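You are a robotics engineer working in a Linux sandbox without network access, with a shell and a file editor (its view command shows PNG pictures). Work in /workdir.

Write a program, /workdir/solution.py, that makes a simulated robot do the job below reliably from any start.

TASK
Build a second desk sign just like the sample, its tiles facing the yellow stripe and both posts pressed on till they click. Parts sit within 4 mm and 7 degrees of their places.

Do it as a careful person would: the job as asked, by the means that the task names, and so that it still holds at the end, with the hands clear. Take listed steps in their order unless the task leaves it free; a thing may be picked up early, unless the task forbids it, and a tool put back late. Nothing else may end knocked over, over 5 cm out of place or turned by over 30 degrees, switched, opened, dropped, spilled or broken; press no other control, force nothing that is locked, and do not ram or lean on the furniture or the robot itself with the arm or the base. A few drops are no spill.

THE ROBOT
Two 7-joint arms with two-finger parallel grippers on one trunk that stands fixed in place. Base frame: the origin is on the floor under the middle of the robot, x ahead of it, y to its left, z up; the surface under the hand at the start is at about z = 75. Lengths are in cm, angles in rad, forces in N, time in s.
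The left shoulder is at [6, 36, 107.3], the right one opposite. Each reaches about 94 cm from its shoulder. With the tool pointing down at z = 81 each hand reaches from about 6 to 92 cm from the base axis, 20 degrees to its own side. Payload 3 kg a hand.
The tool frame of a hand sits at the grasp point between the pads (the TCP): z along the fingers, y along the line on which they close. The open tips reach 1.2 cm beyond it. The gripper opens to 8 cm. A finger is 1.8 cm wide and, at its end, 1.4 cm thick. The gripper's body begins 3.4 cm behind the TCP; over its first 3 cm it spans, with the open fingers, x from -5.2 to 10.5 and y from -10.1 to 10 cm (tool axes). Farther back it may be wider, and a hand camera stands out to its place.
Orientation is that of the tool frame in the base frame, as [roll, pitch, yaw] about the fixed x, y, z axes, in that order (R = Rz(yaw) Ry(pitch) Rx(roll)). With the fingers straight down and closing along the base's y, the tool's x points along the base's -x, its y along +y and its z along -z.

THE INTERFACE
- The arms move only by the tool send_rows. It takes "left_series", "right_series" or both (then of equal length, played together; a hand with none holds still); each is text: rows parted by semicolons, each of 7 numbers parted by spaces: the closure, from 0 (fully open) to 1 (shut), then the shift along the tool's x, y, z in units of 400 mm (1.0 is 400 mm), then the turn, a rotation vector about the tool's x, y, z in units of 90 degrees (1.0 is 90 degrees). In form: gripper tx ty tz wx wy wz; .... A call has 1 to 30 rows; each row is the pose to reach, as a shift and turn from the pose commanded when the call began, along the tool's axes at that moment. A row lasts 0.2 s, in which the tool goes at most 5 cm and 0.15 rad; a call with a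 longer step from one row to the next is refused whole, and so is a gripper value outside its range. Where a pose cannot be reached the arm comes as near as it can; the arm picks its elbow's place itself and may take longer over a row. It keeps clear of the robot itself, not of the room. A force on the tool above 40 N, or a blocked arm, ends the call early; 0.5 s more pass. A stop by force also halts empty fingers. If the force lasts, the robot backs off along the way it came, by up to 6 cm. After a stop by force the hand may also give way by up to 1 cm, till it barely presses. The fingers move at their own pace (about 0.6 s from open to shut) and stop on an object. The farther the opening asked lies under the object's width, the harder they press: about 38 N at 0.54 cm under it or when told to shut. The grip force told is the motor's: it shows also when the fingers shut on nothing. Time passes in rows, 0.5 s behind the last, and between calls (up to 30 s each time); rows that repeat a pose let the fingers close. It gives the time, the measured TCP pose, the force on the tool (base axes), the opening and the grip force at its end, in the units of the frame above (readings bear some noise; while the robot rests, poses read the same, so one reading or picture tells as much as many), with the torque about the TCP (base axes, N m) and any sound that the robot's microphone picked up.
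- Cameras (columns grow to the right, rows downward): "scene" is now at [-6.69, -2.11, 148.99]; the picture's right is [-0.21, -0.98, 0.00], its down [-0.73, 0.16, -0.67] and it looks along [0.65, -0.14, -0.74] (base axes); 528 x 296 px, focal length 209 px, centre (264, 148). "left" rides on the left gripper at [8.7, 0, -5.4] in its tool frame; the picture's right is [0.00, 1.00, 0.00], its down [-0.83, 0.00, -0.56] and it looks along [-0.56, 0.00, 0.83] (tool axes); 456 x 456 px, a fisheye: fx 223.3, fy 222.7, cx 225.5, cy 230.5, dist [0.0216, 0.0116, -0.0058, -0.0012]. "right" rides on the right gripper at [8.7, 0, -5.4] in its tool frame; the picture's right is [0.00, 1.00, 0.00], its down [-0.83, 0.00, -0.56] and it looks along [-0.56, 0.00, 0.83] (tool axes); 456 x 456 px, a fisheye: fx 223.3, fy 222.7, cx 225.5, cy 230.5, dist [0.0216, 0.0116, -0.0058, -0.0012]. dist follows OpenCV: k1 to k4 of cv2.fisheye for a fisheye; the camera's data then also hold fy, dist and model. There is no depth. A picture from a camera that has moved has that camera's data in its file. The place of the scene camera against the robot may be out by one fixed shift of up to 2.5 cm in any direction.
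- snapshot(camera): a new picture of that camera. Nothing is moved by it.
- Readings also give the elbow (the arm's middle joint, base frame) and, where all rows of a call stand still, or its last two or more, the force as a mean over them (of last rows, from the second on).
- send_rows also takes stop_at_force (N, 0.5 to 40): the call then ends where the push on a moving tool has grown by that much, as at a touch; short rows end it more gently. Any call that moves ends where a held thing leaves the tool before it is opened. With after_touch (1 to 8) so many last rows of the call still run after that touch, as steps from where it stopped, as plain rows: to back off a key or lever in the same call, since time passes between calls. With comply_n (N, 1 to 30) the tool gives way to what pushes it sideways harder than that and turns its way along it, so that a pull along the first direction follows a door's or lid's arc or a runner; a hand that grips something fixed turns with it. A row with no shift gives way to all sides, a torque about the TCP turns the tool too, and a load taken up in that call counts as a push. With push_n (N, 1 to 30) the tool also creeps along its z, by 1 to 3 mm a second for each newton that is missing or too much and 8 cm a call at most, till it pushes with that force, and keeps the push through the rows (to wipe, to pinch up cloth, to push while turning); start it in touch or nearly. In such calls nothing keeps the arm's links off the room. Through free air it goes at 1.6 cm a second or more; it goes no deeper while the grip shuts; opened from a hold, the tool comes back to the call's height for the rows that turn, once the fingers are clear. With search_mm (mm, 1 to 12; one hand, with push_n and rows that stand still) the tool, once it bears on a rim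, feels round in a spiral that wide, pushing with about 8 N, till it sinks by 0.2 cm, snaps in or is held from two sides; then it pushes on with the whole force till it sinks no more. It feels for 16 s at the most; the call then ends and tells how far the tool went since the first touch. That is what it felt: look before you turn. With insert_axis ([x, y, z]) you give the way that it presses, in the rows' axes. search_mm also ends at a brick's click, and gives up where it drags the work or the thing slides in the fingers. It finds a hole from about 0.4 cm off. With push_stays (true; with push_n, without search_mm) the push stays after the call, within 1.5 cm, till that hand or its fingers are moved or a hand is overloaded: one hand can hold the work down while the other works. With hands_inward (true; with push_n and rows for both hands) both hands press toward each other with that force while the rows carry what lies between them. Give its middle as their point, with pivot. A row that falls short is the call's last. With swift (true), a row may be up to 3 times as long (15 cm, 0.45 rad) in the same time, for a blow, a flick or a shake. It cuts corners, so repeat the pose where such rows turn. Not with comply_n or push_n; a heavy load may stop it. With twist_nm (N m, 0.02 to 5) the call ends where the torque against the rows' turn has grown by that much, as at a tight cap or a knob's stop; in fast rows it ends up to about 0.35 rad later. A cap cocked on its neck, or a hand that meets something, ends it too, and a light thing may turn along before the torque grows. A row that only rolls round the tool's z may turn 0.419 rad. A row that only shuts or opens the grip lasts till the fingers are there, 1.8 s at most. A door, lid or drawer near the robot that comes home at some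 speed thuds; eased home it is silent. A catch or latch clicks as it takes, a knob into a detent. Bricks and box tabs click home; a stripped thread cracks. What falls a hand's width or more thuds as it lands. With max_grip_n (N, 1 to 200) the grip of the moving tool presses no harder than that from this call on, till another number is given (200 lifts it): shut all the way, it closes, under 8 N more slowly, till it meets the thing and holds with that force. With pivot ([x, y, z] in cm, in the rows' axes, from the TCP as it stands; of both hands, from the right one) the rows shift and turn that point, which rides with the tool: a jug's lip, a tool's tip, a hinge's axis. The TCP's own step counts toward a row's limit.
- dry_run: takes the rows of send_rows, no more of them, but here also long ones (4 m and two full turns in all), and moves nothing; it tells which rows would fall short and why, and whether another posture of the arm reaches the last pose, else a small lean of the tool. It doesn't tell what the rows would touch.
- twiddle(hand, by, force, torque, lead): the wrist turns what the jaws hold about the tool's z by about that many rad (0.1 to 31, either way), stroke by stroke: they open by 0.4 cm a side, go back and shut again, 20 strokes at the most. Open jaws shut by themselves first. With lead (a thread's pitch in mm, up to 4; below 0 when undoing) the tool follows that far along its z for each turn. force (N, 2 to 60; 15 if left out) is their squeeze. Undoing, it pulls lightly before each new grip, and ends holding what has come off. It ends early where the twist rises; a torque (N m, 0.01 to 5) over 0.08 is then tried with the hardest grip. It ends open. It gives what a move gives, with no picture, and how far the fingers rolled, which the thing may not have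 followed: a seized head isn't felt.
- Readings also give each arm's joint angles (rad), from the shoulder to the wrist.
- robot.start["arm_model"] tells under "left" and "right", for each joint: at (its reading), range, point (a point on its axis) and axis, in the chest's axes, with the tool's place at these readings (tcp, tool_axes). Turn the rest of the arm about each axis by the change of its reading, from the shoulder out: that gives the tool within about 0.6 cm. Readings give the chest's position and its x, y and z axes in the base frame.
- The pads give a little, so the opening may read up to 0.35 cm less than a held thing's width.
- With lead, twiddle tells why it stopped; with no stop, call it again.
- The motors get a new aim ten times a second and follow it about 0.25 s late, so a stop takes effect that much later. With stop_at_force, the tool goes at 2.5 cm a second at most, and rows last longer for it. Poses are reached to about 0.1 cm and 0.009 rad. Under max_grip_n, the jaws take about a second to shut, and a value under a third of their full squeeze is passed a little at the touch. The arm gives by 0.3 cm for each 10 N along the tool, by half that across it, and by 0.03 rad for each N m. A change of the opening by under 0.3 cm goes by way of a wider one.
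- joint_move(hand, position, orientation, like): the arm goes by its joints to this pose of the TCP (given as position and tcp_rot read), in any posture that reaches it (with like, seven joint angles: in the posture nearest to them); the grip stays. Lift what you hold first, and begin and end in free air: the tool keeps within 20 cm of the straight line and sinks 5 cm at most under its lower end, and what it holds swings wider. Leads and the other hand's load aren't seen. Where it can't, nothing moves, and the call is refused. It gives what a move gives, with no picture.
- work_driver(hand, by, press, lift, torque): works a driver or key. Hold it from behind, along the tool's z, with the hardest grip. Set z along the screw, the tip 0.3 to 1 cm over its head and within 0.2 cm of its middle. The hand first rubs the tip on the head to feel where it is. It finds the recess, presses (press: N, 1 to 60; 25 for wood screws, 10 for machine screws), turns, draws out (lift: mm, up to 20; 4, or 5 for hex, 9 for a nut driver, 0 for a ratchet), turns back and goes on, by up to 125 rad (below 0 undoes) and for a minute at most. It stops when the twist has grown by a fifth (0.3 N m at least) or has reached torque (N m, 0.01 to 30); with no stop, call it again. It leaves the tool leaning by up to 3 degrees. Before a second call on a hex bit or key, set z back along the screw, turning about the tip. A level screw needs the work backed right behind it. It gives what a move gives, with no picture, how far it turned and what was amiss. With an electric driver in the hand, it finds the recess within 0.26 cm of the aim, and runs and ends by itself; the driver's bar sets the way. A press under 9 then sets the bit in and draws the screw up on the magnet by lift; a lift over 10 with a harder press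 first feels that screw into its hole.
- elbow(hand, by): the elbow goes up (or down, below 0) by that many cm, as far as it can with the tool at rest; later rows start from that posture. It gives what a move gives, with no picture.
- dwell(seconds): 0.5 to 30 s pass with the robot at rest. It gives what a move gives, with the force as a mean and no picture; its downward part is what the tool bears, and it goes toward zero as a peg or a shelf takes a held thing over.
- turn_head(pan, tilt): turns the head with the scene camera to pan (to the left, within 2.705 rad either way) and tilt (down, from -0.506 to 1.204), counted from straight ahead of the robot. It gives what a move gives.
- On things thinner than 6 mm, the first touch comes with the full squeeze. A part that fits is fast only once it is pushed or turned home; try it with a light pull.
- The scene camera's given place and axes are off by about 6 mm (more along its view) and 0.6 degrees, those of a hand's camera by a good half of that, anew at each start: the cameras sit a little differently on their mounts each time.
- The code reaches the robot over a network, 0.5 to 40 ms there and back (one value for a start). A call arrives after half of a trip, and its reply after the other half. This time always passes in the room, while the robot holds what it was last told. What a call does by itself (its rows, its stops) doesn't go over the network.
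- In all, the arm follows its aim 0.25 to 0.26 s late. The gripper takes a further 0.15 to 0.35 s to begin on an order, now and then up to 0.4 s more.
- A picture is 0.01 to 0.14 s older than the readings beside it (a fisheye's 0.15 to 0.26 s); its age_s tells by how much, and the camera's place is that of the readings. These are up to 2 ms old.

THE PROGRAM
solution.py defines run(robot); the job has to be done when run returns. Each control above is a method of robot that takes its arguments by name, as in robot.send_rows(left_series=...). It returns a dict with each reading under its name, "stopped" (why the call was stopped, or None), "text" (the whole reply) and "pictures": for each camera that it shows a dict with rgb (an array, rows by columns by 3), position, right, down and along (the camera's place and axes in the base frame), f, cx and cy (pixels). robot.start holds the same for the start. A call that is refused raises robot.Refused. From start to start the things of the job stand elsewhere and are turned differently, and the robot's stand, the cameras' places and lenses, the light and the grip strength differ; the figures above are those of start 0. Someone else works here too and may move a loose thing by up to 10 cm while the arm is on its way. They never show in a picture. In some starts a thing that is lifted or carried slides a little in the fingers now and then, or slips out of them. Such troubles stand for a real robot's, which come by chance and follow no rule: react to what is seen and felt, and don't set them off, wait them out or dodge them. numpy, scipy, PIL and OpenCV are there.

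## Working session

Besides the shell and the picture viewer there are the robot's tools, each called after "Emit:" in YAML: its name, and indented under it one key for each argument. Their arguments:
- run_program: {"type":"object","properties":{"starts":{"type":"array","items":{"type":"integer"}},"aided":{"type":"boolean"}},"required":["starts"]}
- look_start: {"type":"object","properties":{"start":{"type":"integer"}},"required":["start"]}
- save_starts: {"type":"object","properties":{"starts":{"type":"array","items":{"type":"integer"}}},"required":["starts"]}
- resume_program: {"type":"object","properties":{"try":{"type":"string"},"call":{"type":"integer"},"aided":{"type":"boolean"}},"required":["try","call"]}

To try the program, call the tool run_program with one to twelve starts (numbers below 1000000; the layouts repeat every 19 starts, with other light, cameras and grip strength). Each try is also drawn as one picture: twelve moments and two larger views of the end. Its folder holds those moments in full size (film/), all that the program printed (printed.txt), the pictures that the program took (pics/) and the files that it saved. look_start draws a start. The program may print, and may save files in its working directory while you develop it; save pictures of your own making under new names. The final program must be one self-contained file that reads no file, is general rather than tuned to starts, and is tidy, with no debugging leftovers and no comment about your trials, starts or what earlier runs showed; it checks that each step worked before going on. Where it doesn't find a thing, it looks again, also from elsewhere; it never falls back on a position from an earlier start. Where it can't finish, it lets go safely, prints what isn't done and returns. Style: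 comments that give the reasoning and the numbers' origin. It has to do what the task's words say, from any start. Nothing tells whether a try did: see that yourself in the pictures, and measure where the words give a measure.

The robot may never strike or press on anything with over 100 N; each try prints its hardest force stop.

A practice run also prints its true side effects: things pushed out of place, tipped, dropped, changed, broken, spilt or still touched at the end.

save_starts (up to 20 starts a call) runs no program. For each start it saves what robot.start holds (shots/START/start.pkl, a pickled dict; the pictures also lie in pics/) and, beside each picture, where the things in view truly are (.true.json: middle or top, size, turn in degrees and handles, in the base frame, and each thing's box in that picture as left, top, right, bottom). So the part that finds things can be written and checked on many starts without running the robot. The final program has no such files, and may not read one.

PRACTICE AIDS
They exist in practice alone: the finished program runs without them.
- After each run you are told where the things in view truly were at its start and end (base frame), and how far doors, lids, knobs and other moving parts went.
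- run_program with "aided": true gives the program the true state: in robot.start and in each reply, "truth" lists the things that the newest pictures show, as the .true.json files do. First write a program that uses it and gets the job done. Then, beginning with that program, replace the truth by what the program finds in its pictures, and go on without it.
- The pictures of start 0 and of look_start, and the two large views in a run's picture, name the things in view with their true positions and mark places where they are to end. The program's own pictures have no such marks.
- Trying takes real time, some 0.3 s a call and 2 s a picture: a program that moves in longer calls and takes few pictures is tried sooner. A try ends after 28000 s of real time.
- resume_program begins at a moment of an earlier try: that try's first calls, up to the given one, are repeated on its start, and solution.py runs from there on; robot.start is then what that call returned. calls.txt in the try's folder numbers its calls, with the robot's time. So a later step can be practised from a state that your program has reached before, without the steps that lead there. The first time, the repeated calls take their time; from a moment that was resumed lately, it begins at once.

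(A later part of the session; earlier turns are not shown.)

```bash
cd /workdir/dev; cat m7_job.py
```

```text
# --------------------------------------------------------------------------
# The job
# --------------------------------------------------------------------------

# Where the parts go in the foot's frame, measured on the sample, in the order of the work. The
# tiles stand closed up, which leaves 1.7 mm at each square end of the slot and the rail's groove.
SEATS = {"left post": [-STUD_X, 0, SEATED], "right post": [STUD_X, 0, SEATED],
         **{f"tile {i + 1}": [4.42 * (i - 1.5), 0, SEATED] for i in range(4)}, "rail": [0, 0, 6.6]}
ALL_ROUND = 0.15 * np.array([(0, 0), (1, 0), (-1, 0), (0, 1), (0, -1), (1.5, 1.5), (-1.5, -1.5), (1.5, -1.5), (-1.5, 1.5)])
PATIENCE = 14  # setbacks in a row, with no further part mounted, till the job is given up


def end_offset(view, part):
    """How much farther down than expected the lower end of a held post or tile shows (cm)."""
    eye, half = part.pose.into(view.camera.p), HALF[part.kind]
    near = half[0] * (unit(eye * FLAT) if part.kind == "post" else np.sign(eye[0]) * EX)
    beyond = np.arange(-0.8, 3, 0.02)
    dark = view.sample(view.shades["dark"], part.pose.out(near - (half[2] + beyond)[:, None] * EZ))[0]
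    ends = np.flatnonzero(dark < 0.6 * dark[:10].mean())
    return beyond[ends[0]] if len(ends) and dark[:10].mean() > 0.4 else np.inf


class Job(Bench):
    def __init__(self, robot):
        super().__init__(robot)
        self.calibrated, self.stock_taken = set(), False

    def lying_about(self, kind):
        return [part for part in self.loose if part.kind == kind]

    # ---- Finding everything ----

    def overview(self, again):
        """Four pictures from high up with each hand; from other places each time."""
        views, jitter = [], np.random.default_rng(again)
        for hand in self.hands:
            self.park(hand)
        for hand in self.hands:
            for x, y, yaw in ((60, 28, 0), (74, 28, 0.5), (74, 6, -0.3), (56, 5, -0.9)):
                off = jitter.uniform(-1, 1, 3) * (again > 0)
                stance = hand.within_reach(Stance([x + 6 * off[0], y * hand.side + 5 * off[1], HIGH], yaw * hand.side + 0.7 * off[2], 0.25))
                if stance:
                    hand.closure = 0.0
                    hand.move(stance)
                    views.append(hand.look())
            self.park(hand)
        return views

    def find_feet(self, views):
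        feet = find_stripes(views)
        if self.sample is None:
            # The sample is the foot with tiles in it: they look 0.45 dark or more, desk 0.1.
            full = [pose for pose in feet if tiles_stand_in(views, pose) > 0.28]
            empty = [pose for pose in feet if pose not in full]
            if not full or not empty:
                raise Trouble("the sample and the foot are not both in sight")
            self.sample, self.foot = Part("sample", full[0]), Part("foot", empty[0])
        elif len(feet) == 2:
            self.sample.pose, self.foot.pose = sorted(feet, key=lambda pose: gap(pose.p, self.sample.pose.p))

    def calibrate(self, hand):
        """The camera sits up to 7 mm off its nominal place. Four views of the stripe from all
        round tell by how much, as they have to agree on one place for it."""
        views = self.look_around(hand, self.foot.pose.p)
        hand.camera_fix = np.zeros(6)
        pose = fit(views, self.foot.pose, stripe_outlines, LEVEL_FREEDOM, (14, 10, 7, 5, 3, 2, 1.5), hand)
        if len(views) < 3 or min(support([view], pose, stripe_outlines) for view in views) < 0.4:
            hand.camera_fix = np.zeros(6)
            raise Trouble(f"the {hand.name} camera's views of the foot do not agree")
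        self.foot.pose = pose
        self.calibrated.add(hand)
        return views

    def look_at_tiles(self, tiles, far_side, earlier):
        """Face the tiles in the holder, from two distances."""
        middle = np.median([tile.pose.p for tile in tiles], axis=0)
        hand = self.nearest_hand(middle)
        facing = np.angle(np.sum([np.exp(2j * tile.pose.yaw) for tile in tiles])) / 2 + np.pi / 2
        facing += np.pi * ((heading(facing) @ (middle - hand.shoulder) < 0) != far_side)
        views = self.look_from(hand, [Stance(middle + 10 * EZ + d * heading(facing), facing) for d in (-7, 1)])
        for tile in tiles:
            tile.refine(views + earlier)
        return views

    def read_sample(self, tiles, earlier, again):
        """Learn which tile goes where by comparing their print with the sample's."""
        views = self.look_at_tiles(tiles, False, earlier)
        views += self.look_at_sign(self.sample.pose, self.sample.pose.yaw + np.pi / 2, again)
        self.sample.pose = fit(nearest(views, self.sample.pose.p, 2), self.sample.pose, stripe_outlines, LEVEL_FREEDOM)
        # Equal prints match by 0.95 or more, an 8 and a 3 by about 0.9.
        matches = match_tiles(views, self.sample.pose, tiles)
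        if min(score for _, score in matches) < 0.92:
            views += self.look_at_tiles(tiles, True, earlier)
            matches = match_tiles(views, self.sample.pose, tiles)
        if min(score for _, score in matches) < 0.92 - 0.03 * again:
            raise Trouble("not every tile of the sample has its like in the holder")
        for i, (tile, _) in enumerate(matches):
            tile.seat = f"tile {i + 1}"
        for tile in tiles:
            if tile.seat is None:
                tile.pose = max((tile.pose, tile.pose * HALF_TURNS[1]), key=lambda pose: np.std(faces(views, pose) or [0]))
            tile.print_ = faces(views, tile.pose)

    def take_stock(self, views, again):
        """Find the posts, the tiles and the rail for the first time."""
        self.loose = []
        for kind, least, most in (("post", 2, 2), ("tile", 4, None), ("rail", 1, 1)):
            found = [part for part in self.search(views, kind, self.foot.pose.p, 100) if part.score > SURE[kind]][:most]
            if kind == "tile" and found:
                # They stand together in a holder 20 cm long.
                found = [tile for tile in found if gap(tile.pose.p, np.median([t.pose.p for t in found], axis=0)) < 15]
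            if len(found) < least:
                raise Trouble(f"a {kind} is not in sight")
            self.loose += found
        for post in self.lying_about("post"):
            if not post.upright:
                pin_up(views, post)
        self.room = Room(views, self.sample.pose, self.parts())
        self.read_sample(self.lying_about("tile"), views, again)
        self.stock_taken = True

    def find_again(self, views):
        """Make sure of each loose part. One that fell or was moved is sought from close by round
        the place where it was last, and then on the whole desk."""
        unsure = [part for part in self.loose if part.score and copy.copy(part).refine(views).score < SURE[part.kind]]
        lost = [part for part in self.loose if not part.score]
        for part in unsure:
            part.score = 0.0
        for part in unsure + lost:
            last = part.pose.p
            views += self.look_around(self.nearest_hand(last), last)
            found = [copy.copy(part).refine(views)] if part in unsure or part.kind == "rail" else []
            for radius in (16, 100):
                found += self.search(views, part.kind, last, radius, part)
                best = max(found, key=lambda other: other.score - gap(other.pose.p, last) / 100, default=part)
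                if best.score > SURE[part.kind] + 0.2:
                    break
            if best.score > SURE[part.kind]:
                part.pose, part.score = best.pose, best.score
                if part.kind == "post" and not part.upright:
                    pin_up(views, part)

    def survey(self, again):
        views = self.overview(again)
        self.find_feet(views)
        if len(self.calibrated) < 2:
            self.room = Room(views, self.sample.pose, [self.sample, self.foot])
            for hand in self.hands[::-1]:
                views += self.calibrate(hand)
        else:
            views += self.review(again)
        if self.stock_taken:
            self.find_again(views)
            self.room = Room(views, self.sample.pose, self.parts())
        else:
            self.take_stock(views, again)

    # ---- Getting parts ready ----

    def examine(self, hand, part, stance):
        """Inspect a part and find out which way round it is."""
        views = self.inspect(hand, part, stance)
        if part.kind == "post" and not part.upright:
            pin_up(views, part)
        elif part.kind == "tile":
            found = {tile: facing_front(views, part.pose, tile.print_) for tile in self.lying_about("tile")}
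            like = max(found, key=lambda tile: found[tile][0] + 0.06 * (tile is part))
            if found[like][0] > 0.6:
                part.pose = found[like][1]
            elif abs(part.pose.R[2, 1]) < 0.3:
                part.score = 0.0
                raise Trouble("what was taken for a tile bears no print")
            elif part.pose.R[2, 1] < 0:
                part.pose = part.pose * HALF_TURNS[1]
            if found[like][0] > 0.8 and like is not part:
                part.seat, part.print_, like.seat, like.print_ = like.seat, like.print_, part.seat, part.print_
                raise Trouble("two tiles have changed places")
        elif part.kind == "rail":
            # The groove is to be on the -z side; it makes bands of 0.06 or more, a plain face 0.02.
            top, bottom = (groove_evidence(views, part.pose * flip) for flip in HALF_TURNS[::3])
            if (0.035 if top is None else top) > (0.035 if bottom is None else bottom):
                part.pose = part.pose * HALF_TURNS[3]

    def plan_shift(self, part, relief, suits):
        """A move of a part, resting as it does, to another bare place that suits."""
        others = (spot for spot in self.spots(part, part.pose.R, relief)
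                  if gap(spot[1].p, part.pose.p) > 2 or np.linalg.norm(turn_of(spot[1].R.T @ part.pose.R)) > 0.2)
        targets = list(itertools.islice((spot for spot in others if suits(spot[1])), 24))
        return best_move(self.hands, relief, grips_from_above(part), targets)

    def plan_raising(self, part, relief, spots):
        """A quarter turn that brings a post's pin or a tile's top up, or nearer to up."""
        R = part.pose.R
        rises = [R[:, 2]] if abs(R[2, 2]) < 0.7 else [R[:, 0], -R[:, 0]]
        if part.kind == "tile" and R[2, 1] > 0.7:
            # Face down, nothing tells where its top is, and any edge is as good a guess.
            rises = [R[:, 2], -R[:, 2], R[:, 0], -R[:, 0]]
        return cheapest(best_move(self.hands, relief, grips_to_raise(part, rise), spots(righting(rise) @ R)) for rise in rises)

    def plan_roll(self, rail, relief):
        """Shut fingers press on the rail's leading edge and draw it over, groove first. Their
        outer side, 1.4 cm from the TCP, overlaps the top face by 5.5 mm."""
        R, moves = rail.pose.R, []
        for way in [-R[:, 2]] if abs(R[2, 2]) < 0.7 else [R[:, 1], -R[:, 1]]:
            way = unit(way * FLAT)
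            wide, high = np.abs(np.array([way, EZ]) @ R) @ HALF["rail"]
            rolled = Pose(rail.pose.p + 2 * way, R)
            if rail.bottom < DESK + 0.4 and relief.lift(rolled.out(BULK["rail"]) * FLAT + DESK * EZ, 1) <= 0:
                grips = [Grip(rail, Stance(rail.pose.out(x * EX) + (wide + 0.85) * way + (high + 1.2) * EZ, bearing(way) + flip),
                              0, abs(x) / 2, 0) for x in (0, -3, 3) for flip in (-np.pi / 2, np.pi / 2)]
                for grip in grips:
                    grip.held = grip.stance.inverse() * rail.pose
                moves.append(best_move(self.hands, relief, grips, [(0, rolled)], "roll", 1))
        return cheapest(moves)

    def roll(self, move):
        hand, rail, stance = move.hand, move.grip.part, move.grip.stance
        way = unit(move.target.p - rail.pose.p)
        hand.closure = 1.0
        self.travel(hand, stance)
        hand.settle(stance.moved(0.8 * EZ))
        if not hand.move(stance.moved(-0.5 * EZ), pace=0.1, guard=2):
            raise Trouble("the fingers missed the rail")
        # The fingers follow the edge's arc and keep about 4 N on it, by 1.2 mm of the arm's give.
        hand.play([hand.stance.moved(on * way - (0.12 + down) * EZ)
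                   for on, down in ((0, 0), (0.4, 0), (0.8, 0), (1.2, 0.12), (1.5, 0.4), (1.7, 0.6))])
        hand.shift(3 * EZ + way, pace=1.0)
        R = turn(np.pi / 2 * np.cross(EZ, way)) @ rail.pose.R
        rail.pose = Pose(rail.pose.p * FLAT + 0.9 * way + (DESK + np.abs(R[2]) @ HALF["rail"]) * EZ, R)

    def plan_mounting(self, part, name, relief, foot):
        # A post is round, and the rail fits either way.
        ways = {"post": 12, "rail": 2, "tile": 1}[part.kind]
        seats = [(0, foot * Pose.level(SEATS[name], 2 * np.pi * k / ways)) for k in range(ways)]
        # Lopsided or steep grips are good enough for moving a part, but not for fitting it.
        grips = [grip for grip in grips_from_above(part) if grip.cost < 4.5 and abs(grip.stance.pitch) < 0.4]
        return best_move(self.hands, relief, grips, seats, "mount")

    def plan(self, part, name, later=None):
        """The next move that brings a part nearer to its seat: into it, or upright, or else to
        a place from where that can be done. `later` is the relief when it will be mounted."""
        relief = self.relief(part)

        def onward(part, spots):
            if part.upright:
                return self.plan_mounting(part, name, later or relief, self.foot.pose)
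            if np.abs(part.pose.R[2]).max() > 0.97:
                return self.plan_roll(part, relief) if part.kind == "rail" else self.plan_raising(part, relief, spots)

        def suits(pose):
            move = onward(Part(part.kind, pose), lambda R: [(0, Pose(pose.p * FLAT + (DESK + 2.2) * EZ, R))])
            return move and move.cost < 6

        return (onward(part, lambda R: self.spots(part, R, relief)) or self.plan_shift(part, relief, suits)
                or self.plan_shift(part, relief, lambda pose: not later))

    def get_ready(self, part, name, later=None):
        """Handle a part till it can go straight to its seat. Returns that move, if there is one."""
        for _ in range(7):
            move = self.plan(part, name, later)
            if later and (move is None or move.how == "mount"):
                return move
            hand = move.hand if move else self.nearest_hand(part.pose.p)
            self.examine(hand, part, move.grip.stance if move else Stance(part.pose.p, bearing(part.pose.p - hand.shoulder)))
            move = self.plan(part, name, later)
            if move is None or move.how == "mount":
                return move
            if move.how == "roll":
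                self.roll(move)
            else:
                self.pick(move)
                self.put_down(move.hand, move.target)

    def place_foot(self):
        """Before building begins, bring the foot to where the tiles can be put into it."""
        relief, tiles = self.relief(self.foot), [tile for tile in self.lying_about("tile") if tile.seat and tile.upright]

        def suits(pose, limit=4.5):
            moves = (self.plan_mounting(tile, tile.seat, relief, pose) for tile in tiles)
            return all(move and move.cost < limit for move in moves)

        move = None if self.mounted or suits(self.foot.pose, 7.5) else self.plan_shift(self.foot, relief, suits)
        if move:
            self.inspect(move.hand, self.foot, move.grip.stance)
            move = best_move(self.hands, relief, grips_from_above(self.foot), [(0, move.target)]) or move
            self.pick(move)
            self.put_down(move.hand, move.target)
            self.look_at_foot(move.hand, move.hand.stance.facing)

    # ---- Mounting ----

    def check_load(self, hand, view):
        """Measure where the part sits in the fingers, and make sure that it hasn't slid."""
        grip = hand.load
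        part = copy.copy(grip.part)
        part.pose = view.tool * grip.held
        if part.kind == "rail":
            pose = fit([view], part.pose, part.outlines, [0.4, 0.05, 0.3, 0.003, 0.03, 0.005], (12, 8, 5, 3, 2))
            slid = support([view], pose, part.outlines) < 0.5 or np.abs(pose.p - part.pose.p).max() > 0.7
        else:
            # Its height in the fingers is known from where it stood, so a small offset is one sideways.
            offset, ray = end_offset(view, part), view.camera.p - part.pose.out(-HALF[part.kind][2] * EZ)
            slid, ray = abs(offset) > 0.35, ray - HALF[part.kind][0] * unit(ray * FLAT)
            pose = Pose(part.pose.p + min(offset, 1) * ray * FLAT / ray[2], part.pose.R)
        if slid:
            raise Trouble(f"the {part.kind} has slid in the fingers")
        grip.held = view.tool.inverse() * pose

    def enter(self, hand, goal, entry, nudges):
        """Lower the load past `entry`, the height above its seat at which it could land on a rim.
        Where it does, try the next of the nudges, which are along the foot's x and y."""
        for x, y in nudges:
            aim = goal.moved(self.foot.pose.R @ [x, y, 0])
            if hand.move(aim.moved((entry + 1.1) * EZ), pace=0.5, guard=5):
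                raise Trouble("the part met something above its seat")
            # The arm strays by a millimetre as it sets off, so it is corrected on the way down.
            for above in (0.9, 0.5, 0.2):
                hand.move(aim.moved((entry + above) * EZ))
                hand.anchor()
            self.free_force = hand.force()
            hand.move(aim.moved((entry - 0.4) * EZ), pace=0.1, guard=3)
            if hand.stance.p[2] < goal.p[2] + entry - 0.13:
                return aim
            hand.shift(0.9 * EZ, pace=0.5)
        raise Trouble("the part does not find the way into its seat")

    def work_in(self, hand, goal, limit):
        """Push the load down to the goal's height, with `limit` N at most, giving way to all that
        presses it sideways. Returns whether it came to bear on something there."""
        stuck = 0
        while stuck < 4:
            push, above = hand.force() - self.free_force, hand.measured().p[2] - goal.p[2]
            if above < (0.25 if push[2] > limit else -0.45):
                hand.shift(0.03 * max(push[2] - 2, 0) * EZ)
                return push[2] > limit
            stuck += push[2] > limit
            # The arm gives 0.15 mm for each newton across the tool and 0.3 mm along it.
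            sideways = 0.022 * push * FLAT * (np.linalg.norm(push * FLAT) > 1.2)
            hand.play([hand.stance.moved(sideways - 0.14 * (push[2] <= limit) * EZ)] * 3)
        raise Jam("the part jams on the way into its seat")

    def press_post(self, hand, goal):
        """A stud is 1 cm long. Once the post has clicked it is home, whatever else was felt."""
        hand.sounds.clear()
        try:
            self.travel(hand, goal)
            self.enter(hand, goal, 1.0, ALL_ROUND)
            self.work_in(hand, goal, 12)
        except Trouble:
            if "snap" not in " ".join(hand.sounds) or not hand.load:
                raise
        if "snap" not in " ".join(hand.sounds):
            raise Trouble("the post did not click")

    def insert_tile(self, hand, name, goal):
        """Tiles have square corners. So each one passes the top of its left neighbour with 3.5 mm
        to spare, and closes up to it while it is still above the posts' bodies."""
        along, inward = self.foot.pose.R[:, 0], -np.sign(SEATS[name][0])
        aside = goal.moved(0.35 * (name != "tile 1") * along)
        self.travel(hand, aside)
        if name != "tile 1":
            aside = self.enter(hand, aside, 5.6, [(x, 0) for x in (0, 0.2, -0.2, 0.4, -0.35)])
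            hand.move(aside.moved(5.05 * EZ), pace=0.2)
            hand.move(goal.moved(5.05 * EZ), pace=0.15)
        nudges = [(0, 0), (0.13, 0), (0.05, 0.2), (0.05, -0.2), (0.26, 0), (0.13, 0.35), (0.13, -0.35)]
        aim = self.enter(hand, goal, 1.0, [(inward * x, y) for x, y in nudges])
        if gap(aim.p, goal.p) > 0.1:
            self.work_in(hand, goal.moved(0.75 * EZ), 12)
            hand.shift((goal.p - hand.measured().p) @ along * along, pace=0.1)
        if not self.work_in(hand, goal, 8):
            raise Trouble("the tile met nothing at its seat")

    def fit_rail(self, hand, goal):
        """The pins stand 1.8 cm above the rail's seat. Where an end of the groove comes to rest on
        a tile, the rail is lifted and tried at either limit of its play on the pins."""
        self.travel(hand, goal)
        self.enter(hand, goal, 1.8, ALL_ROUND)
        for x in (0.15, -0.3, 0.3, None):
            try:
                if self.work_in(hand, goal, 12):
                    return
            except Jam:
                if x is not None:
                    hand.move(hand.stance.at_height(goal.p[2] + 1.0), pace=0.2)
                    hand.shift(x * self.foot.pose.R[:, 0], pace=0.1)
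                    continue
            raise Trouble("the rail does not come to rest on the posts")

    def mount(self, part, name):
        move = self.get_ready(part, name)
        if move is None:
            part.score, self.bumps = 0.0, []
            raise Trouble(f"there is no way to bring the part for '{name}' to its seat")
        hand, seat = move.hand, self.foot.pose.inverse() * move.target
        self.pick(move)
        stance = move.grip.stance_for(move.target)
        self.check_load(hand, self.look_at_foot(hand, stance.facing, min(0, stance.pitch))[-1])
        goal = move.grip.stance_for(self.foot.pose * seat)
        if part.kind == "post":
            self.press_post(hand, goal)
        elif part.kind == "tile":
            self.insert_tile(hand, name, goal)
        else:
            self.fit_rail(hand, goal)
        self.loose.remove(part)
        self.mounted[name], part.pose = part, seat
        self.let_go(hand)
        if not self.sits(name, self.look_at_foot(hand, hand.stance.facing, min(0, hand.stance.pitch))):
            raise Trouble(f"'{name}' may not be in its place")

    def sits(self, name, views):
        """Whether the views show a mounted part in its seat, within the 4 mm that are allowed."""
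        part = self.mounted[name]
        seat = self.foot.pose * part.pose
        if part.kind == "rail":
            pose = fit(views, seat, part.outlines, [0.3, 0.05, 0.1, 0.02, 0.02, 0.02], (5, 3, 2, 1.5))
            return support(views, pose, part.outlines) > 0.4 and np.linalg.norm(pose.p - seat.p) < 0.4
        # The core lies 4 mm inside the part; its upper half may be hidden by the rail.
        core = CORE[part.kind][CORE[part.kind][:, 2] <= 0]
        return np.nan_to_num(mean_over(views, lambda view: view.black, seat.out(core))).mean() > 0.65

    def review(self, again):
        """Look at the sign from the robot's side. A part that fails three looks is loose again."""
        doubtful, foot = list(self.mounted), self.foot
        for look in range(3):
            facing = foot.pose.yaw + np.pi / 2
            facing += np.pi * (heading(facing) @ (foot.pose.p - self.nearest_hand(foot.pose.p).shoulder) < 0)
            views = self.look_at_sign(foot.pose, facing, 3 * again + look)
            self.locate_foot(views)
            doubtful = [name for name in doubtful if not self.sits(name, views)]
            if not doubtful:
                break
        for name in doubtful:
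            part = self.mounted.pop(name)
            part.pose, part.score = foot.pose * part.pose, 0.0
            self.loose.append(part)
        return views

    def build(self):
        self.place_foot()
        rails = [rail for rail in self.lying_about("rail") if rail.score]
        if rails and not self.mounted:
            # Get the rail ready while no sign stands in the hand's way yet; the posts will be gone.
            sign = [Part(kind, self.foot.pose * Pose(SEATS[name])) for name in SEATS for kind in RESTS if kind in name]
            self.get_ready(rails[0], "rail", self.room.relief([self.sample, *self.lying_about("tile"), *sign]))
        for name in SEATS:
            if name not in self.mounted:
                parts = [part for part in self.loose if part.score and (part.seat or part.kind) in name
                         and (part.seat or part.kind != "tile")]
                if not parts:
                    raise Trouble(f"the part for '{name}' is not in sight")
                self.mount(min(parts, key=lambda part: gap(part.pose.p, self.foot.pose.out(SEATS[name]))), name)
        self.review(0)
        if len(self.mounted) < len(SEATS):
            raise Trouble("the sign is not complete")

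    def free_hands(self):
        """Set down what a hand holds, on a bare place near it, and withdraw both hands."""
        for hand in self.hands:
            if hand.load:
                grip, relief = hand.load, self.relief()
                self.cross(hand, hand.stance)
                grip.stance, grip.part.pose = hand.stance, hand.stance * grip.held
                move = best_move([hand], relief, [grip], self.spots(grip.part, grip.part.pose.R, relief))
                self.put_down(hand, move.target if move else grip.origin)
            elif hand.stance.p[2] < DESK + 12:
                above = hand.stance.at_height(DESK + 12)
                hand.move(above if hand.reaches(above, 0) else hand.within_reach(above) or above, pace=2)
        for hand in self.hands:
            self.park(hand)


def run(robot):
    job, most, setbacks = Job(robot), 0, 0
    for again in itertools.count():
        try:
            job.free_hands()
            if setbacks < PATIENCE:
                job.survey(again)
                job.build()
                job.free_hands()
            break
        except (Trouble, robot.Refused) as trouble:
            print(f"Looking again: {trouble}.")
        setbacks = 1 if len(job.mounted) > most else setbacks + 1
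        most = max(most, len(job.mounted))
        if setbacks > PATIENCE + 3:
            break
    left = [name for name in SEATS if name not in job.mounted]
    print("Not done: " + ", ".join(left) + "." if left else "The sign is built.")
```

```bash
cd /workdir/dev; cat m6_work.py m3_hand.py
```

```text
# --------------------------------------------------------------------------
# Looking at parts and handling them
# --------------------------------------------------------------------------

SURE = {"post": 0.5, "tile": 0.4, "rail": 0.5}  # the least score of a part that is really there


class Bench:
    """The two hands and what is known about the things on the desk."""

    def __init__(self, robot):
        self.robot = robot
        self.hands = [Hand(robot, "left"), Hand(robot, "right")]
        self.room = self.foot = self.sample = None
        self.loose = []    # posts, tiles and the rail, as long as they lie about
        self.mounted = {}  # seat name: the part there, with its pose in the foot's frame
        self.bumps = []    # places where a fingertip met something that the pictures didn't tell

    def parts(self):
        return [self.sample, self.foot, *self.bumps, *[part for part in self.loose if part.score],
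                *[Part(part.kind, self.foot.pose * part.pose) for part in self.mounted.values()]]

    def relief(self, without=None):
        held = [hand.load.part for hand in self.hands if hand.load]
        return self.room.relief([part for part in self.parts() if part is not without and part not in held])

    def rise_needed(self, hand, relief, stance):
        """How far a stance must be raised for the hand and its load to pass freely. An empty
        hand stays above any loose part, wherever someone may have put it. A load goes low, so
        that a fall does little harm, but with room to slide by 2 cm."""
        if hand.load is None:
            points = stance.out(hand_points(8 * (1 - hand.closure)))
            return max(relief.lift(points) + 1.2, DESK + 8 - points[:, 2].min())
        return max(relief.lift(stance.out(hand_points(hand.load.width))) + 1.5,
                   relief.lift((stance * hand.load.held).out(BULK[hand.load.part.kind])) + 2.6)

    def travel(self, hand, goal):
        """Go up as far as the way requires and across, to the stance or as near above it as is
        free. The other hand makes room first."""
        for other in self.hands:
            if other is not hand:
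                self.park(other)
        self.cross(hand, goal)

    def cross(self, hand, goal):
        start, relief = hand.stance, self.relief()
        goal = Stance(goal.p, hand.near_yaw(goal.p, goal.facing), goal.pitch)
        inward, routes = unit((hand.shoulder - (start.p + goal.p) / 2) * FLAT), []
        # A leaning hand that turns takes the wrist round a wide arc; near full stretch it draws in for that.
        for bend in (0, 4, 8, 14):
            stops = [start, start.moved(bend * inward), goal.moved(bend * inward), goal]
            way = [a.toward(b, t) for a, b in zip(stops, stops[1:])
                   for t in np.linspace(0, 1, 2 + int(gap(a.p, b.p) / 2 + 8 * abs(b.facing - a.facing)))]
            needs = [s.p[2] + self.rise_needed(hand, relief, s) for s in way]
            stops = [s.at_height(max(*needs, s.p[2])) for s in stops] + [goal.at_height(max(needs[-1], goal.p[2]))]
            routes.append((sum(not hand.reaches(s.at_height(max(*needs, s.p[2])), 0.05) for s in way), stops))
            if routes[-1][0] == 0:
                break
        for stance in min(routes, key=first)[1]:
            step = hand.stance.inverse() * stance
            if np.linalg.norm(step.p) + 30 * np.linalg.norm(turn_of(step.R)) > 0.3 or hand.closure != hand.ordered:
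                hand.move(stance if hand.reaches(stance, 0) else hand.within_reach(stance) or stance)

    def park(self, hand):
        rest = Stance(REST * [1, hand.side, 1], 0)
        if not hand.parked:
            self.cross(hand, rest) if self.room else hand.move(rest)
            if hand.twisted:
                hand.untwist()
        hand.parked = True

    def look_from(self, hand, stances):
        views = []
        for stance in filter(None, map(hand.within_reach, stances)):
            self.travel(hand, stance)
            views.append(hand.look())
        return views

    def nearest_hand(self, point):
        return min(self.hands, key=lambda hand: gap(hand.shoulder, point))

    def look_around(self, hand, point):
        """Four views of a point on the desk from all sides, in the order of the wrist's turn."""
        azimuth, stances = bearing(point - hand.shoulder), []
        for yaw, pitch, ahead in ((1.3, 0, 3), (0, -0.35, -3), (-1.3, 0, 3), (-2.7, 0.2, 4)):
            yaw = azimuth + yaw * hand.side
            stances.append(Stance(point * FLAT + (DESK + 14) * EZ + ahead * heading(yaw), yaw, pitch))
        hand.closure = 0.0
        return self.look_from(hand, stances)

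    def look_at_sign(self, sign, facing, again):
        """Two views that look in under a sign's rail, as close as the arm gets; each time from
        somewhat different places."""
        hand, stances = self.nearest_hand(sign.p), []
        for x, off in zip((-3, 2), np.random.default_rng(again).uniform(-1, 1, (2, 2)) * (again > 0)):
            aims = [aimed_at(sign.out([x + 2 * off[0], 0, SEATED]), facing + 0.3 * off[1], distance, dip)
                    for distance, dip in ((21, 0.62), (24, 0.55), (27, 0.5), (31, 0.45))]
            stances.append(next(filter(hand.reaches, aims), aims[0]))
        hand.closure = 0.0
        return self.look_from(hand, stances)

    def search(self, views, kind, around, radius, without=None):
        """Parts of a kind that aren't known yet (or are `without`), within a radius of a point."""
        known = [part for part in self.parts() if part.kind in RESTS and part is not without]

        def allowed(xy):
            points = np.dstack([xy, np.zeros(xy.shape[:2])])
            x, y, _ = np.moveaxis(self.sample.pose.into(points), -1, 0)
            # Behind the sample and the screen, what they hide looks like them from all sides.
            free = ((np.abs(x) > 14) | (y < -3.2)) & (xy[..., 1] > self.sample.pose.p[1] - 16)
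            taken = [part.pose.out(x * EX * (part.kind == "tile")) for part in known for x in (-1.3, 0, 1.3)]
            if kind == "rail":
                free &= (np.abs(self.foot.pose.into(points)[..., :2]) > [10, 2]).any(-1) | (radius < 20)
            return np.all([free, np.linalg.norm(xy - around[:2], axis=-1) < radius]
                          + [np.linalg.norm(xy - p[:2], axis=-1) > 1.2 for p in taken if kind != "rail"], axis=0)

        margin = radius + (12 if kind == "rail" else 4)
        low = np.maximum(around[:2] - margin, (32, -50))
        high = np.maximum(np.minimum(around[:2] + margin, (self.sample.pose.p[0] + 8, 52)), low + 5)
        if kind == "rail":
            return find_rails(views, low, high, allowed)
        # At first the tiles stand in the holder, and nothing leans.
        rests = RESTS[kind] + LEANING[kind] if without else RESTS[kind] if kind == "post" else IN_HOLDER
        return [part for part in find_dark_parts(views, kind, rests, low, high, allowed)
                if not any(part.overlaps(other) for other in known)]

    def inspect(self, hand, part, stance):
        """Measure a part from both sides and from above, just before it is taken."""
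        if hand.twisted:
            self.park(hand)
        hand.closure = 0.3
        across, p = stance.R[:, 1], part.pose.p
        over = Stance(p + 7.5 * EZ, stance.facing, min(stance.pitch, 0))
        views = self.look_from(hand, [over.moved(d * across) for d in (-7, 7, 0)])
        if part is self.foot:
            self.locate_foot(views)
            return views
        if part.kind == "post" and not part.upright:
            # Its two ends are told apart by their faces.
            way = bearing(part.pose.R[:, 2])
            views += self.look_from(hand, [aimed_at(p, facing, 17, 0.8) for facing in (way, way + np.pi)])
        part.refine(views)
        if part.kind in RESTS and part.score < 0.85:
            # From afar, the way in which it rests may have been mistaken.
            for other in self.search(views, part.kind, p, 2.5, part):
                if other.score > part.score + 0.1 + 0.1 * part.upright and gap(other.pose.p, p) < 3:
                    part.pose, part.score = other.pose, other.score
        if part.score < SURE[part.kind]:
            part.score = 0.0
            raise Trouble(f"a {part.kind} is not where it was seen")
        return views

    def locate_foot(self, views):
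        """Fit the foot anew; where it has been moved, find it again."""
        def confirmed(guess):
            pose = fit(views, guess, stripe_outlines, LEVEL_FREEDOM)
            # The long edges alone would pass a foot that was moved along itself.
            long_edges, ends = (support(views, pose, lambda eye: stripe_outlines(eye)[i:i + 1]) for i in (0, 1))
            if long_edges > 0.5 and ends > 0.35:
                self.foot.pose = pose
                return True

        if not confirmed(self.foot.pose) and not any(confirmed(pose) for pose in find_stripes(views)
                                                     if gap(pose.p, self.sample.pose.p) > 6):
            raise Trouble("the foot is not where it was seen")

    def look_at_foot(self, hand, facing, pitch=0.0):
        """Two views from the stripe's side, which between them show both of its ends. A small load
        stays close to the foot, where there is sure to be desk under it; the rail would hide the stripe."""
        load = hand.load
        y = -4.5 if load and load.part.kind != "rail" else -7.5
        places = sorted((self.foot.pose.out([x, y, 12]) for x in (-4, 4)), key=lambda p: gap(p, hand.stance.p))
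        views = self.look_from(hand, [Stance(p, facing, pitch) for p in places])
        self.locate_foot([view.without(view.tool.out(load.held.out(BULK[load.part.kind]))) if load else view for view in views])
        return views

    def pick(self, move):
        """Lower the open fingers around a part, feeling their way past its top, and lift it."""
        hand, grip = move.hand, move.grip
        part, stance = grip.part, grip.stance
        hand.closure = 1 - grip.opening / 8
        self.travel(hand, stance)
        hand.settle(stance.at_height(part.pose.out(BULK[part.kind])[:, 2].max() + 0.5 + tip_depth(stance.pitch)))
        if not hand.move(stance, pace=0.3, guard=4):
            hand.settle(stance)
        elif hand.stance.p[2] < stance.p[2] + 0.4:
            hand.shift(0.1 * EZ)
        else:
            # There is a peg or a ledge under one of the fingers; the next grip keeps off both places.
            tips = hand.stance.out([[0, side * (grip.opening / 2 + 0.7), 0] for side in (-1, 1)])
            self.bumps += [Part("bump", Pose.level(tip - tip_depth(stance.pitch) * EZ, stance.facing)) for tip in tips]
            raise Trouble("the fingers met something on their way down")
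        grip.held = squared(part.kind, hand.measured().inverse() * part.pose)
        # The pads give, so the opening reads up to 3.5 mm under the part's width.
        if not -0.4 < hand.set_opening(0) - grip.width < 0.25:
            hand.set_opening(grip.opening)
            raise Trouble(f"the fingers did not close on the {part.kind} as they should")
        hand.load, self.bumps = grip, []
        hand.shift(1.5 * EZ, pace=0.6)

    def let_go(self, hand):
        width, hand.load = hand.load.width, None
        hand.set_opening(width + 1.0)
        hand.shift(3 * EZ, pace=1.0)

    def put_down(self, hand, target):
        """Set the load on the desk. It may have slid, so it goes down by touch."""
        part, stance = hand.load.part, hand.load.stance_for(target)
        self.travel(hand, stance)
        if not hand.move(stance.moved(-1.2 * EZ), pace=0.25, guard=3):
            raise Trouble(f"the {part.kind} met no desk to rest on")
        part.pose = target
        self.let_go(hand)

    def spots(self, part, R, relief):
        """Bare places where a part may rest with the axes R, turned any way about the vertical.
        The best lie near it, within easy reach of both hands, apart from tall things, and so far
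        from the desk's edge that nothing bounces off."""
        rest = Part(part.kind, Pose(0 * EZ, R)).resting()
        apart = ndimage.distance_transform_edt(relief.widened[2] < DESK + 2.5) * relief.plan.cell
        spots = []
        for yaw in np.radians(np.arange(0, 360, 30)):
            free = []
            for x, y in np.mgrid[40:83:2.5, -35:36:2.5].reshape(2, -1).T:
                pose = Pose.level([x, y, 0], yaw) * rest
                if relief.bare(part.kind, pose):
                    cells = relief.plan.cells(pose.out(BULK[part.kind]))
                    crowded, exposed = max(0, 11 - apart[cells].min()), max(0, 12 - self.room.inland[cells].min())
                    free.append((gap(pose.p, (60, 3)) / 12 + gap(pose.p, part.pose.p) / 20 + crowded / 2 + exposed / 2, pose))
            # Neighbours are much alike, so of the best ones those are kept that lie apart.
            kept = []
            for cost, pose in sorted(free, key=first):
                if len(kept) < 20 and all(gap(pose.p, other.p) > 3 for _, other in kept):
                    kept.append((cost, pose))
            spots += kept
        spots.sort(key=first)
        return [(cost - spots[0][0], pose) for cost, pose in spots]


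# --------------------------------------------------------------------------
# One arm
# --------------------------------------------------------------------------

HIGH = DESK + 28  # above everything on the desk, the screen included
# Where the left hand waits: clear of the work, and so far out that its upper arm leans forward.
REST = np.array([65, 50, HIGH])


class Hand:
    """Moves one arm and keeps track of the pose that was last commanded."""

    def __init__(self, robot, name):
        self.robot, self.name = robot, name
        self.side = 1 if name == "left" else -1
        self.model = {k: np.array(v) for k, v in robot.start["arm_model"][name].items()}
        self.chest = np.array(robot.start["chest position"])
        self.shoulder = self.chest + self.model["point"][0]
        self.reply = robot.start
        self.closure, self.ordered, self.load, self.parked = 0.0, 0.0, None, False
        self.sounds, self.short, self.slacks = [], False, {}
        self.camera_fix = np.zeros(6)
        self.aim = self.measured()
        self.stance = Stance(self.aim.p, self.near_yaw(self.aim.p, bearing(-self.aim.R[:, 0])))

    def read(self, what):
        return self.reply[f"{self.name}_{what}"]

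    def force(self):
        return np.array(self.read("contact_force"))

    def measured(self):
        return Pose(self.read("position"), Rotation.from_euler("xyz", self.read("tcp_rot")).as_matrix())

    def easy_yaw(self, p):
        """The yaw that puts the last joint in the middle of its range."""
        return bearing(p - self.shoulder) - 0.78 * self.side

    def near_yaw(self, p, yaw):
        """The yaw, by whole turns, that lies within the last joint's range."""
        return self.easy_yaw(p) + wrap(yaw - self.easy_yaw(p))

    def forward(self, q):
        """Tool pose, joint points and joint axes at the joint angles q."""
        frame, points, axes = Pose(self.chest), [], []
        for point, axis, change in zip(self.model["point"], self.model["axis"], q - self.model["at"]):
            points.append(frame.out(point))
            axes.append(frame.R @ axis)
            R = turn(axis * change)
            frame = frame * Pose(point - R @ point, R)
        return frame * Pose(self.model["tcp"], self.model["tool_axes"].T), np.array(points), np.array(axes)

    def posture(self, stance):
        """Joint angles for a stance, by damped Newton steps from a posture with the elbow up."""
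        azimuth = bearing(stance.p - self.shoulder)
        yaw = self.near_yaw(stance.p, stance.facing)
        q = np.array([-self.side * azimuth, 0.4, 0.0, 1.8, 0.0, 0.95, self.side * (yaw - azimuth)])
        for _ in range(30):
            tool, points, axes = self.forward(q)
            # Lengths count in units of 30 cm, so that they weigh about as much as angles.
            miss = np.r_[(stance.p - tool.p) / 30, turn_of(stance.R @ tool.R.T)]
            if np.linalg.norm(miss) < 2e-3:
                return q
            J = np.vstack([np.cross(axes, tool.p - points).T / 30, axes.T])
            J[:, 2] *= 0.2
            step = J.T @ np.linalg.solve(J @ J.T + 1e-3 * np.eye(6), miss)
            step[2] *= 0.2
            q = q + step / max(1.0, np.abs(step).max() / 0.5)
        return None

    def slack(self, stance):
        """How freely the arm takes a stance: the least distance of a joint from its stop or of
        the elbow from being straight, which it is at 0.47 (rad); below 0 if it can't."""
        key = (*np.rint(2 * stance.p), round(30 * wrap(stance.facing)), round(50 * stance.pitch))
        if key not in self.slacks:
            # The wrist, 20.7 cm behind the TCP, gets 81 cm from the shoulder at most. Each hand is
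            # 20 cm wide, and the other one is at rest.
            wrist, other = stance.out(-20.7 * EZ), REST * [1, -self.side, 1]
            free = np.linalg.norm(wrist - self.shoulder) < 81.5 and min(gap(wrist, other), gap(stance.p, other)) > 26
            q, (low, high) = self.posture(stance) if free else None, self.model["range"].T
            self.slacks[key] = -1.0 if q is None else min((q - low).min(), (high - q).min(), q[3] - 0.47)
        return self.slacks[key]

    @property
    def twisted(self):
        """When the upper arm passes through the vertical, the shoulder may come out half a turn
        round, next to its stop."""
        return abs(self.read("joint angles")[2]) > 1.2

    def untwist(self):
        self.reply = self.robot.joint_move(hand=self.name, position=self.read("position"), orientation=self.read("tcp_rot"),
                                           like=self.posture(self.stance).tolist())
        self.anchor()

    def reaches(self, stance, spare=0.15):
        return self.slack(stance) > spare

    def within_reach(self, stance):
        """The nearest stance that the arm takes freely, drawn toward the shoulder or turned toward
        the middle of the wrist's range (1 rad counts as 15 cm); None if that doesn't help."""
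        inward = unit((self.shoulder - stance.p) * FLAT)
        easing = np.sign(wrap(self.easy_yaw(stance.p) - stance.facing))
        changes = sorted(itertools.product(np.arange(0, 30, 1.5), (0, 0.2, 0.5, 1)), key=lambda c: c[0] + 15 * c[1])
        stances = (Stance(stance.p + d * inward, stance.facing + a * easing, stance.pitch) for d, a in changes)
        return next(filter(self.reaches, stances), None)

    def play(self, poses, **options):
        """Send tool poses as rows, in the units of send_rows."""
        rows, self.parked, self.ordered = [], False, self.closure
        for pose in poses:
            step = self.aim.inverse() * pose
            rows.append(" ".join(f"{v:.6f}" for v in [self.closure, *step.p / 40, *turn_of(step.R) / (np.pi / 2)]))
        self.reply = self.robot.send_rows(**{f"{self.name}_series": ";".join(rows)}, **options)
        self.sounds.append(self.reply.get("heard") or "")
        self.short = any("out of reach" in key for key in self.reply)
        # After a stop the command lies where the tool got to.
        self.aim = self.measured() if self.reply["stopped"] or self.short else poses[-1]
        now = Stance.of(self.aim)
        self.stance = Stance(now.p, self.stance.facing + wrap(now.facing - self.stance.facing), now.pitch)
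        if self.load and self.closure == 1 and (self.read("opening") < 0.3 or self.told("left the tool")):
            grip, self.load = self.load, None
            part = grip.part
            part.pose, part.score = self.aim * grip.held, 0.0
            raise Trouble(f"the {part.kind} slipped out of the {self.name} hand")

    def told(self, words):
        return words in (self.reply["stopped"] or "")

    def move(self, goal, pace=4.0, guard=None):
        """Go straight to a stance, `pace` cm a row at most. With a guard (N) it ends at a
        touch and returns True; without one, a stop is trouble."""
        start = Stance(self.aim.p, self.stance.facing, self.stance.pitch)
        goal = Stance(goal.p, self.near_yaw(goal.p, goal.facing), goal.pitch)
        rows = max(np.linalg.norm(goal.p - start.p) / pace, np.hypot(goal.facing - start.facing, goal.pitch - start.pitch) / 0.13)
        # Free moves start and end softly (top speed 1.5 times the mean) and rest for two rows,
        # which brings the tool within 0.5 mm and lets the late picture catch up.
        share = np.linspace(0, 1, max(1, int(np.ceil(rows * (1.0 if guard else 1.5)))) + 1)[1:]
        if not guard:
            share = np.r_[share ** 2 * (3 - 2 * share), 1, 1]
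        path = [start.toward(goal, t) for t in share]
        while path:
            # A call takes 30 rows; less than half a turn keeps its rotation vectors unambiguous.
            part = [s for s in path[:30] if abs(s.facing - self.stance.facing) < 2.6]
            path = path[len(part):]
            self.play(part, **({"stop_at_force": guard} if guard else {}))
            if self.told("left the tool"):
                # The report of a loss that the fingers' opening has told already.
                return self.move(goal, pace, guard)
            if guard and self.told("as was asked"):
                return True
            if self.reply["stopped"] or self.short:
                raise Trouble(f"the {self.name} arm was stopped: {self.reply['stopped'] or 'out of reach'}")
        return False

    def shift(self, by, **options):
        return self.move(self.stance.moved(by), **options)

    def set_opening(self, width, **options):
        """Open or shut the fingers (cm) and return the opening that they came to."""
        self.closure = float(np.clip(1 - width / 8, 0, 1))
        self.play([self.aim], **options)
        return self.read("opening")

    def anchor(self):
        """At rest in free air, take the reading for the command: the next move then makes up
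        for what the arm sags or lags."""
        self.aim = self.measured()

    def settle(self, goal):
        """Go to a stance and correct what is left, down to the noise of the readings."""
        for _ in range(3):
            self.move(goal)
            self.anchor()
            if np.linalg.norm(self.aim.p - goal.p) < 0.05:
                break

    def look(self):
        self.anchor()
        picture = self.robot.snapshot(camera=self.name)["pictures"][self.name]
        return View(picture, self)
```

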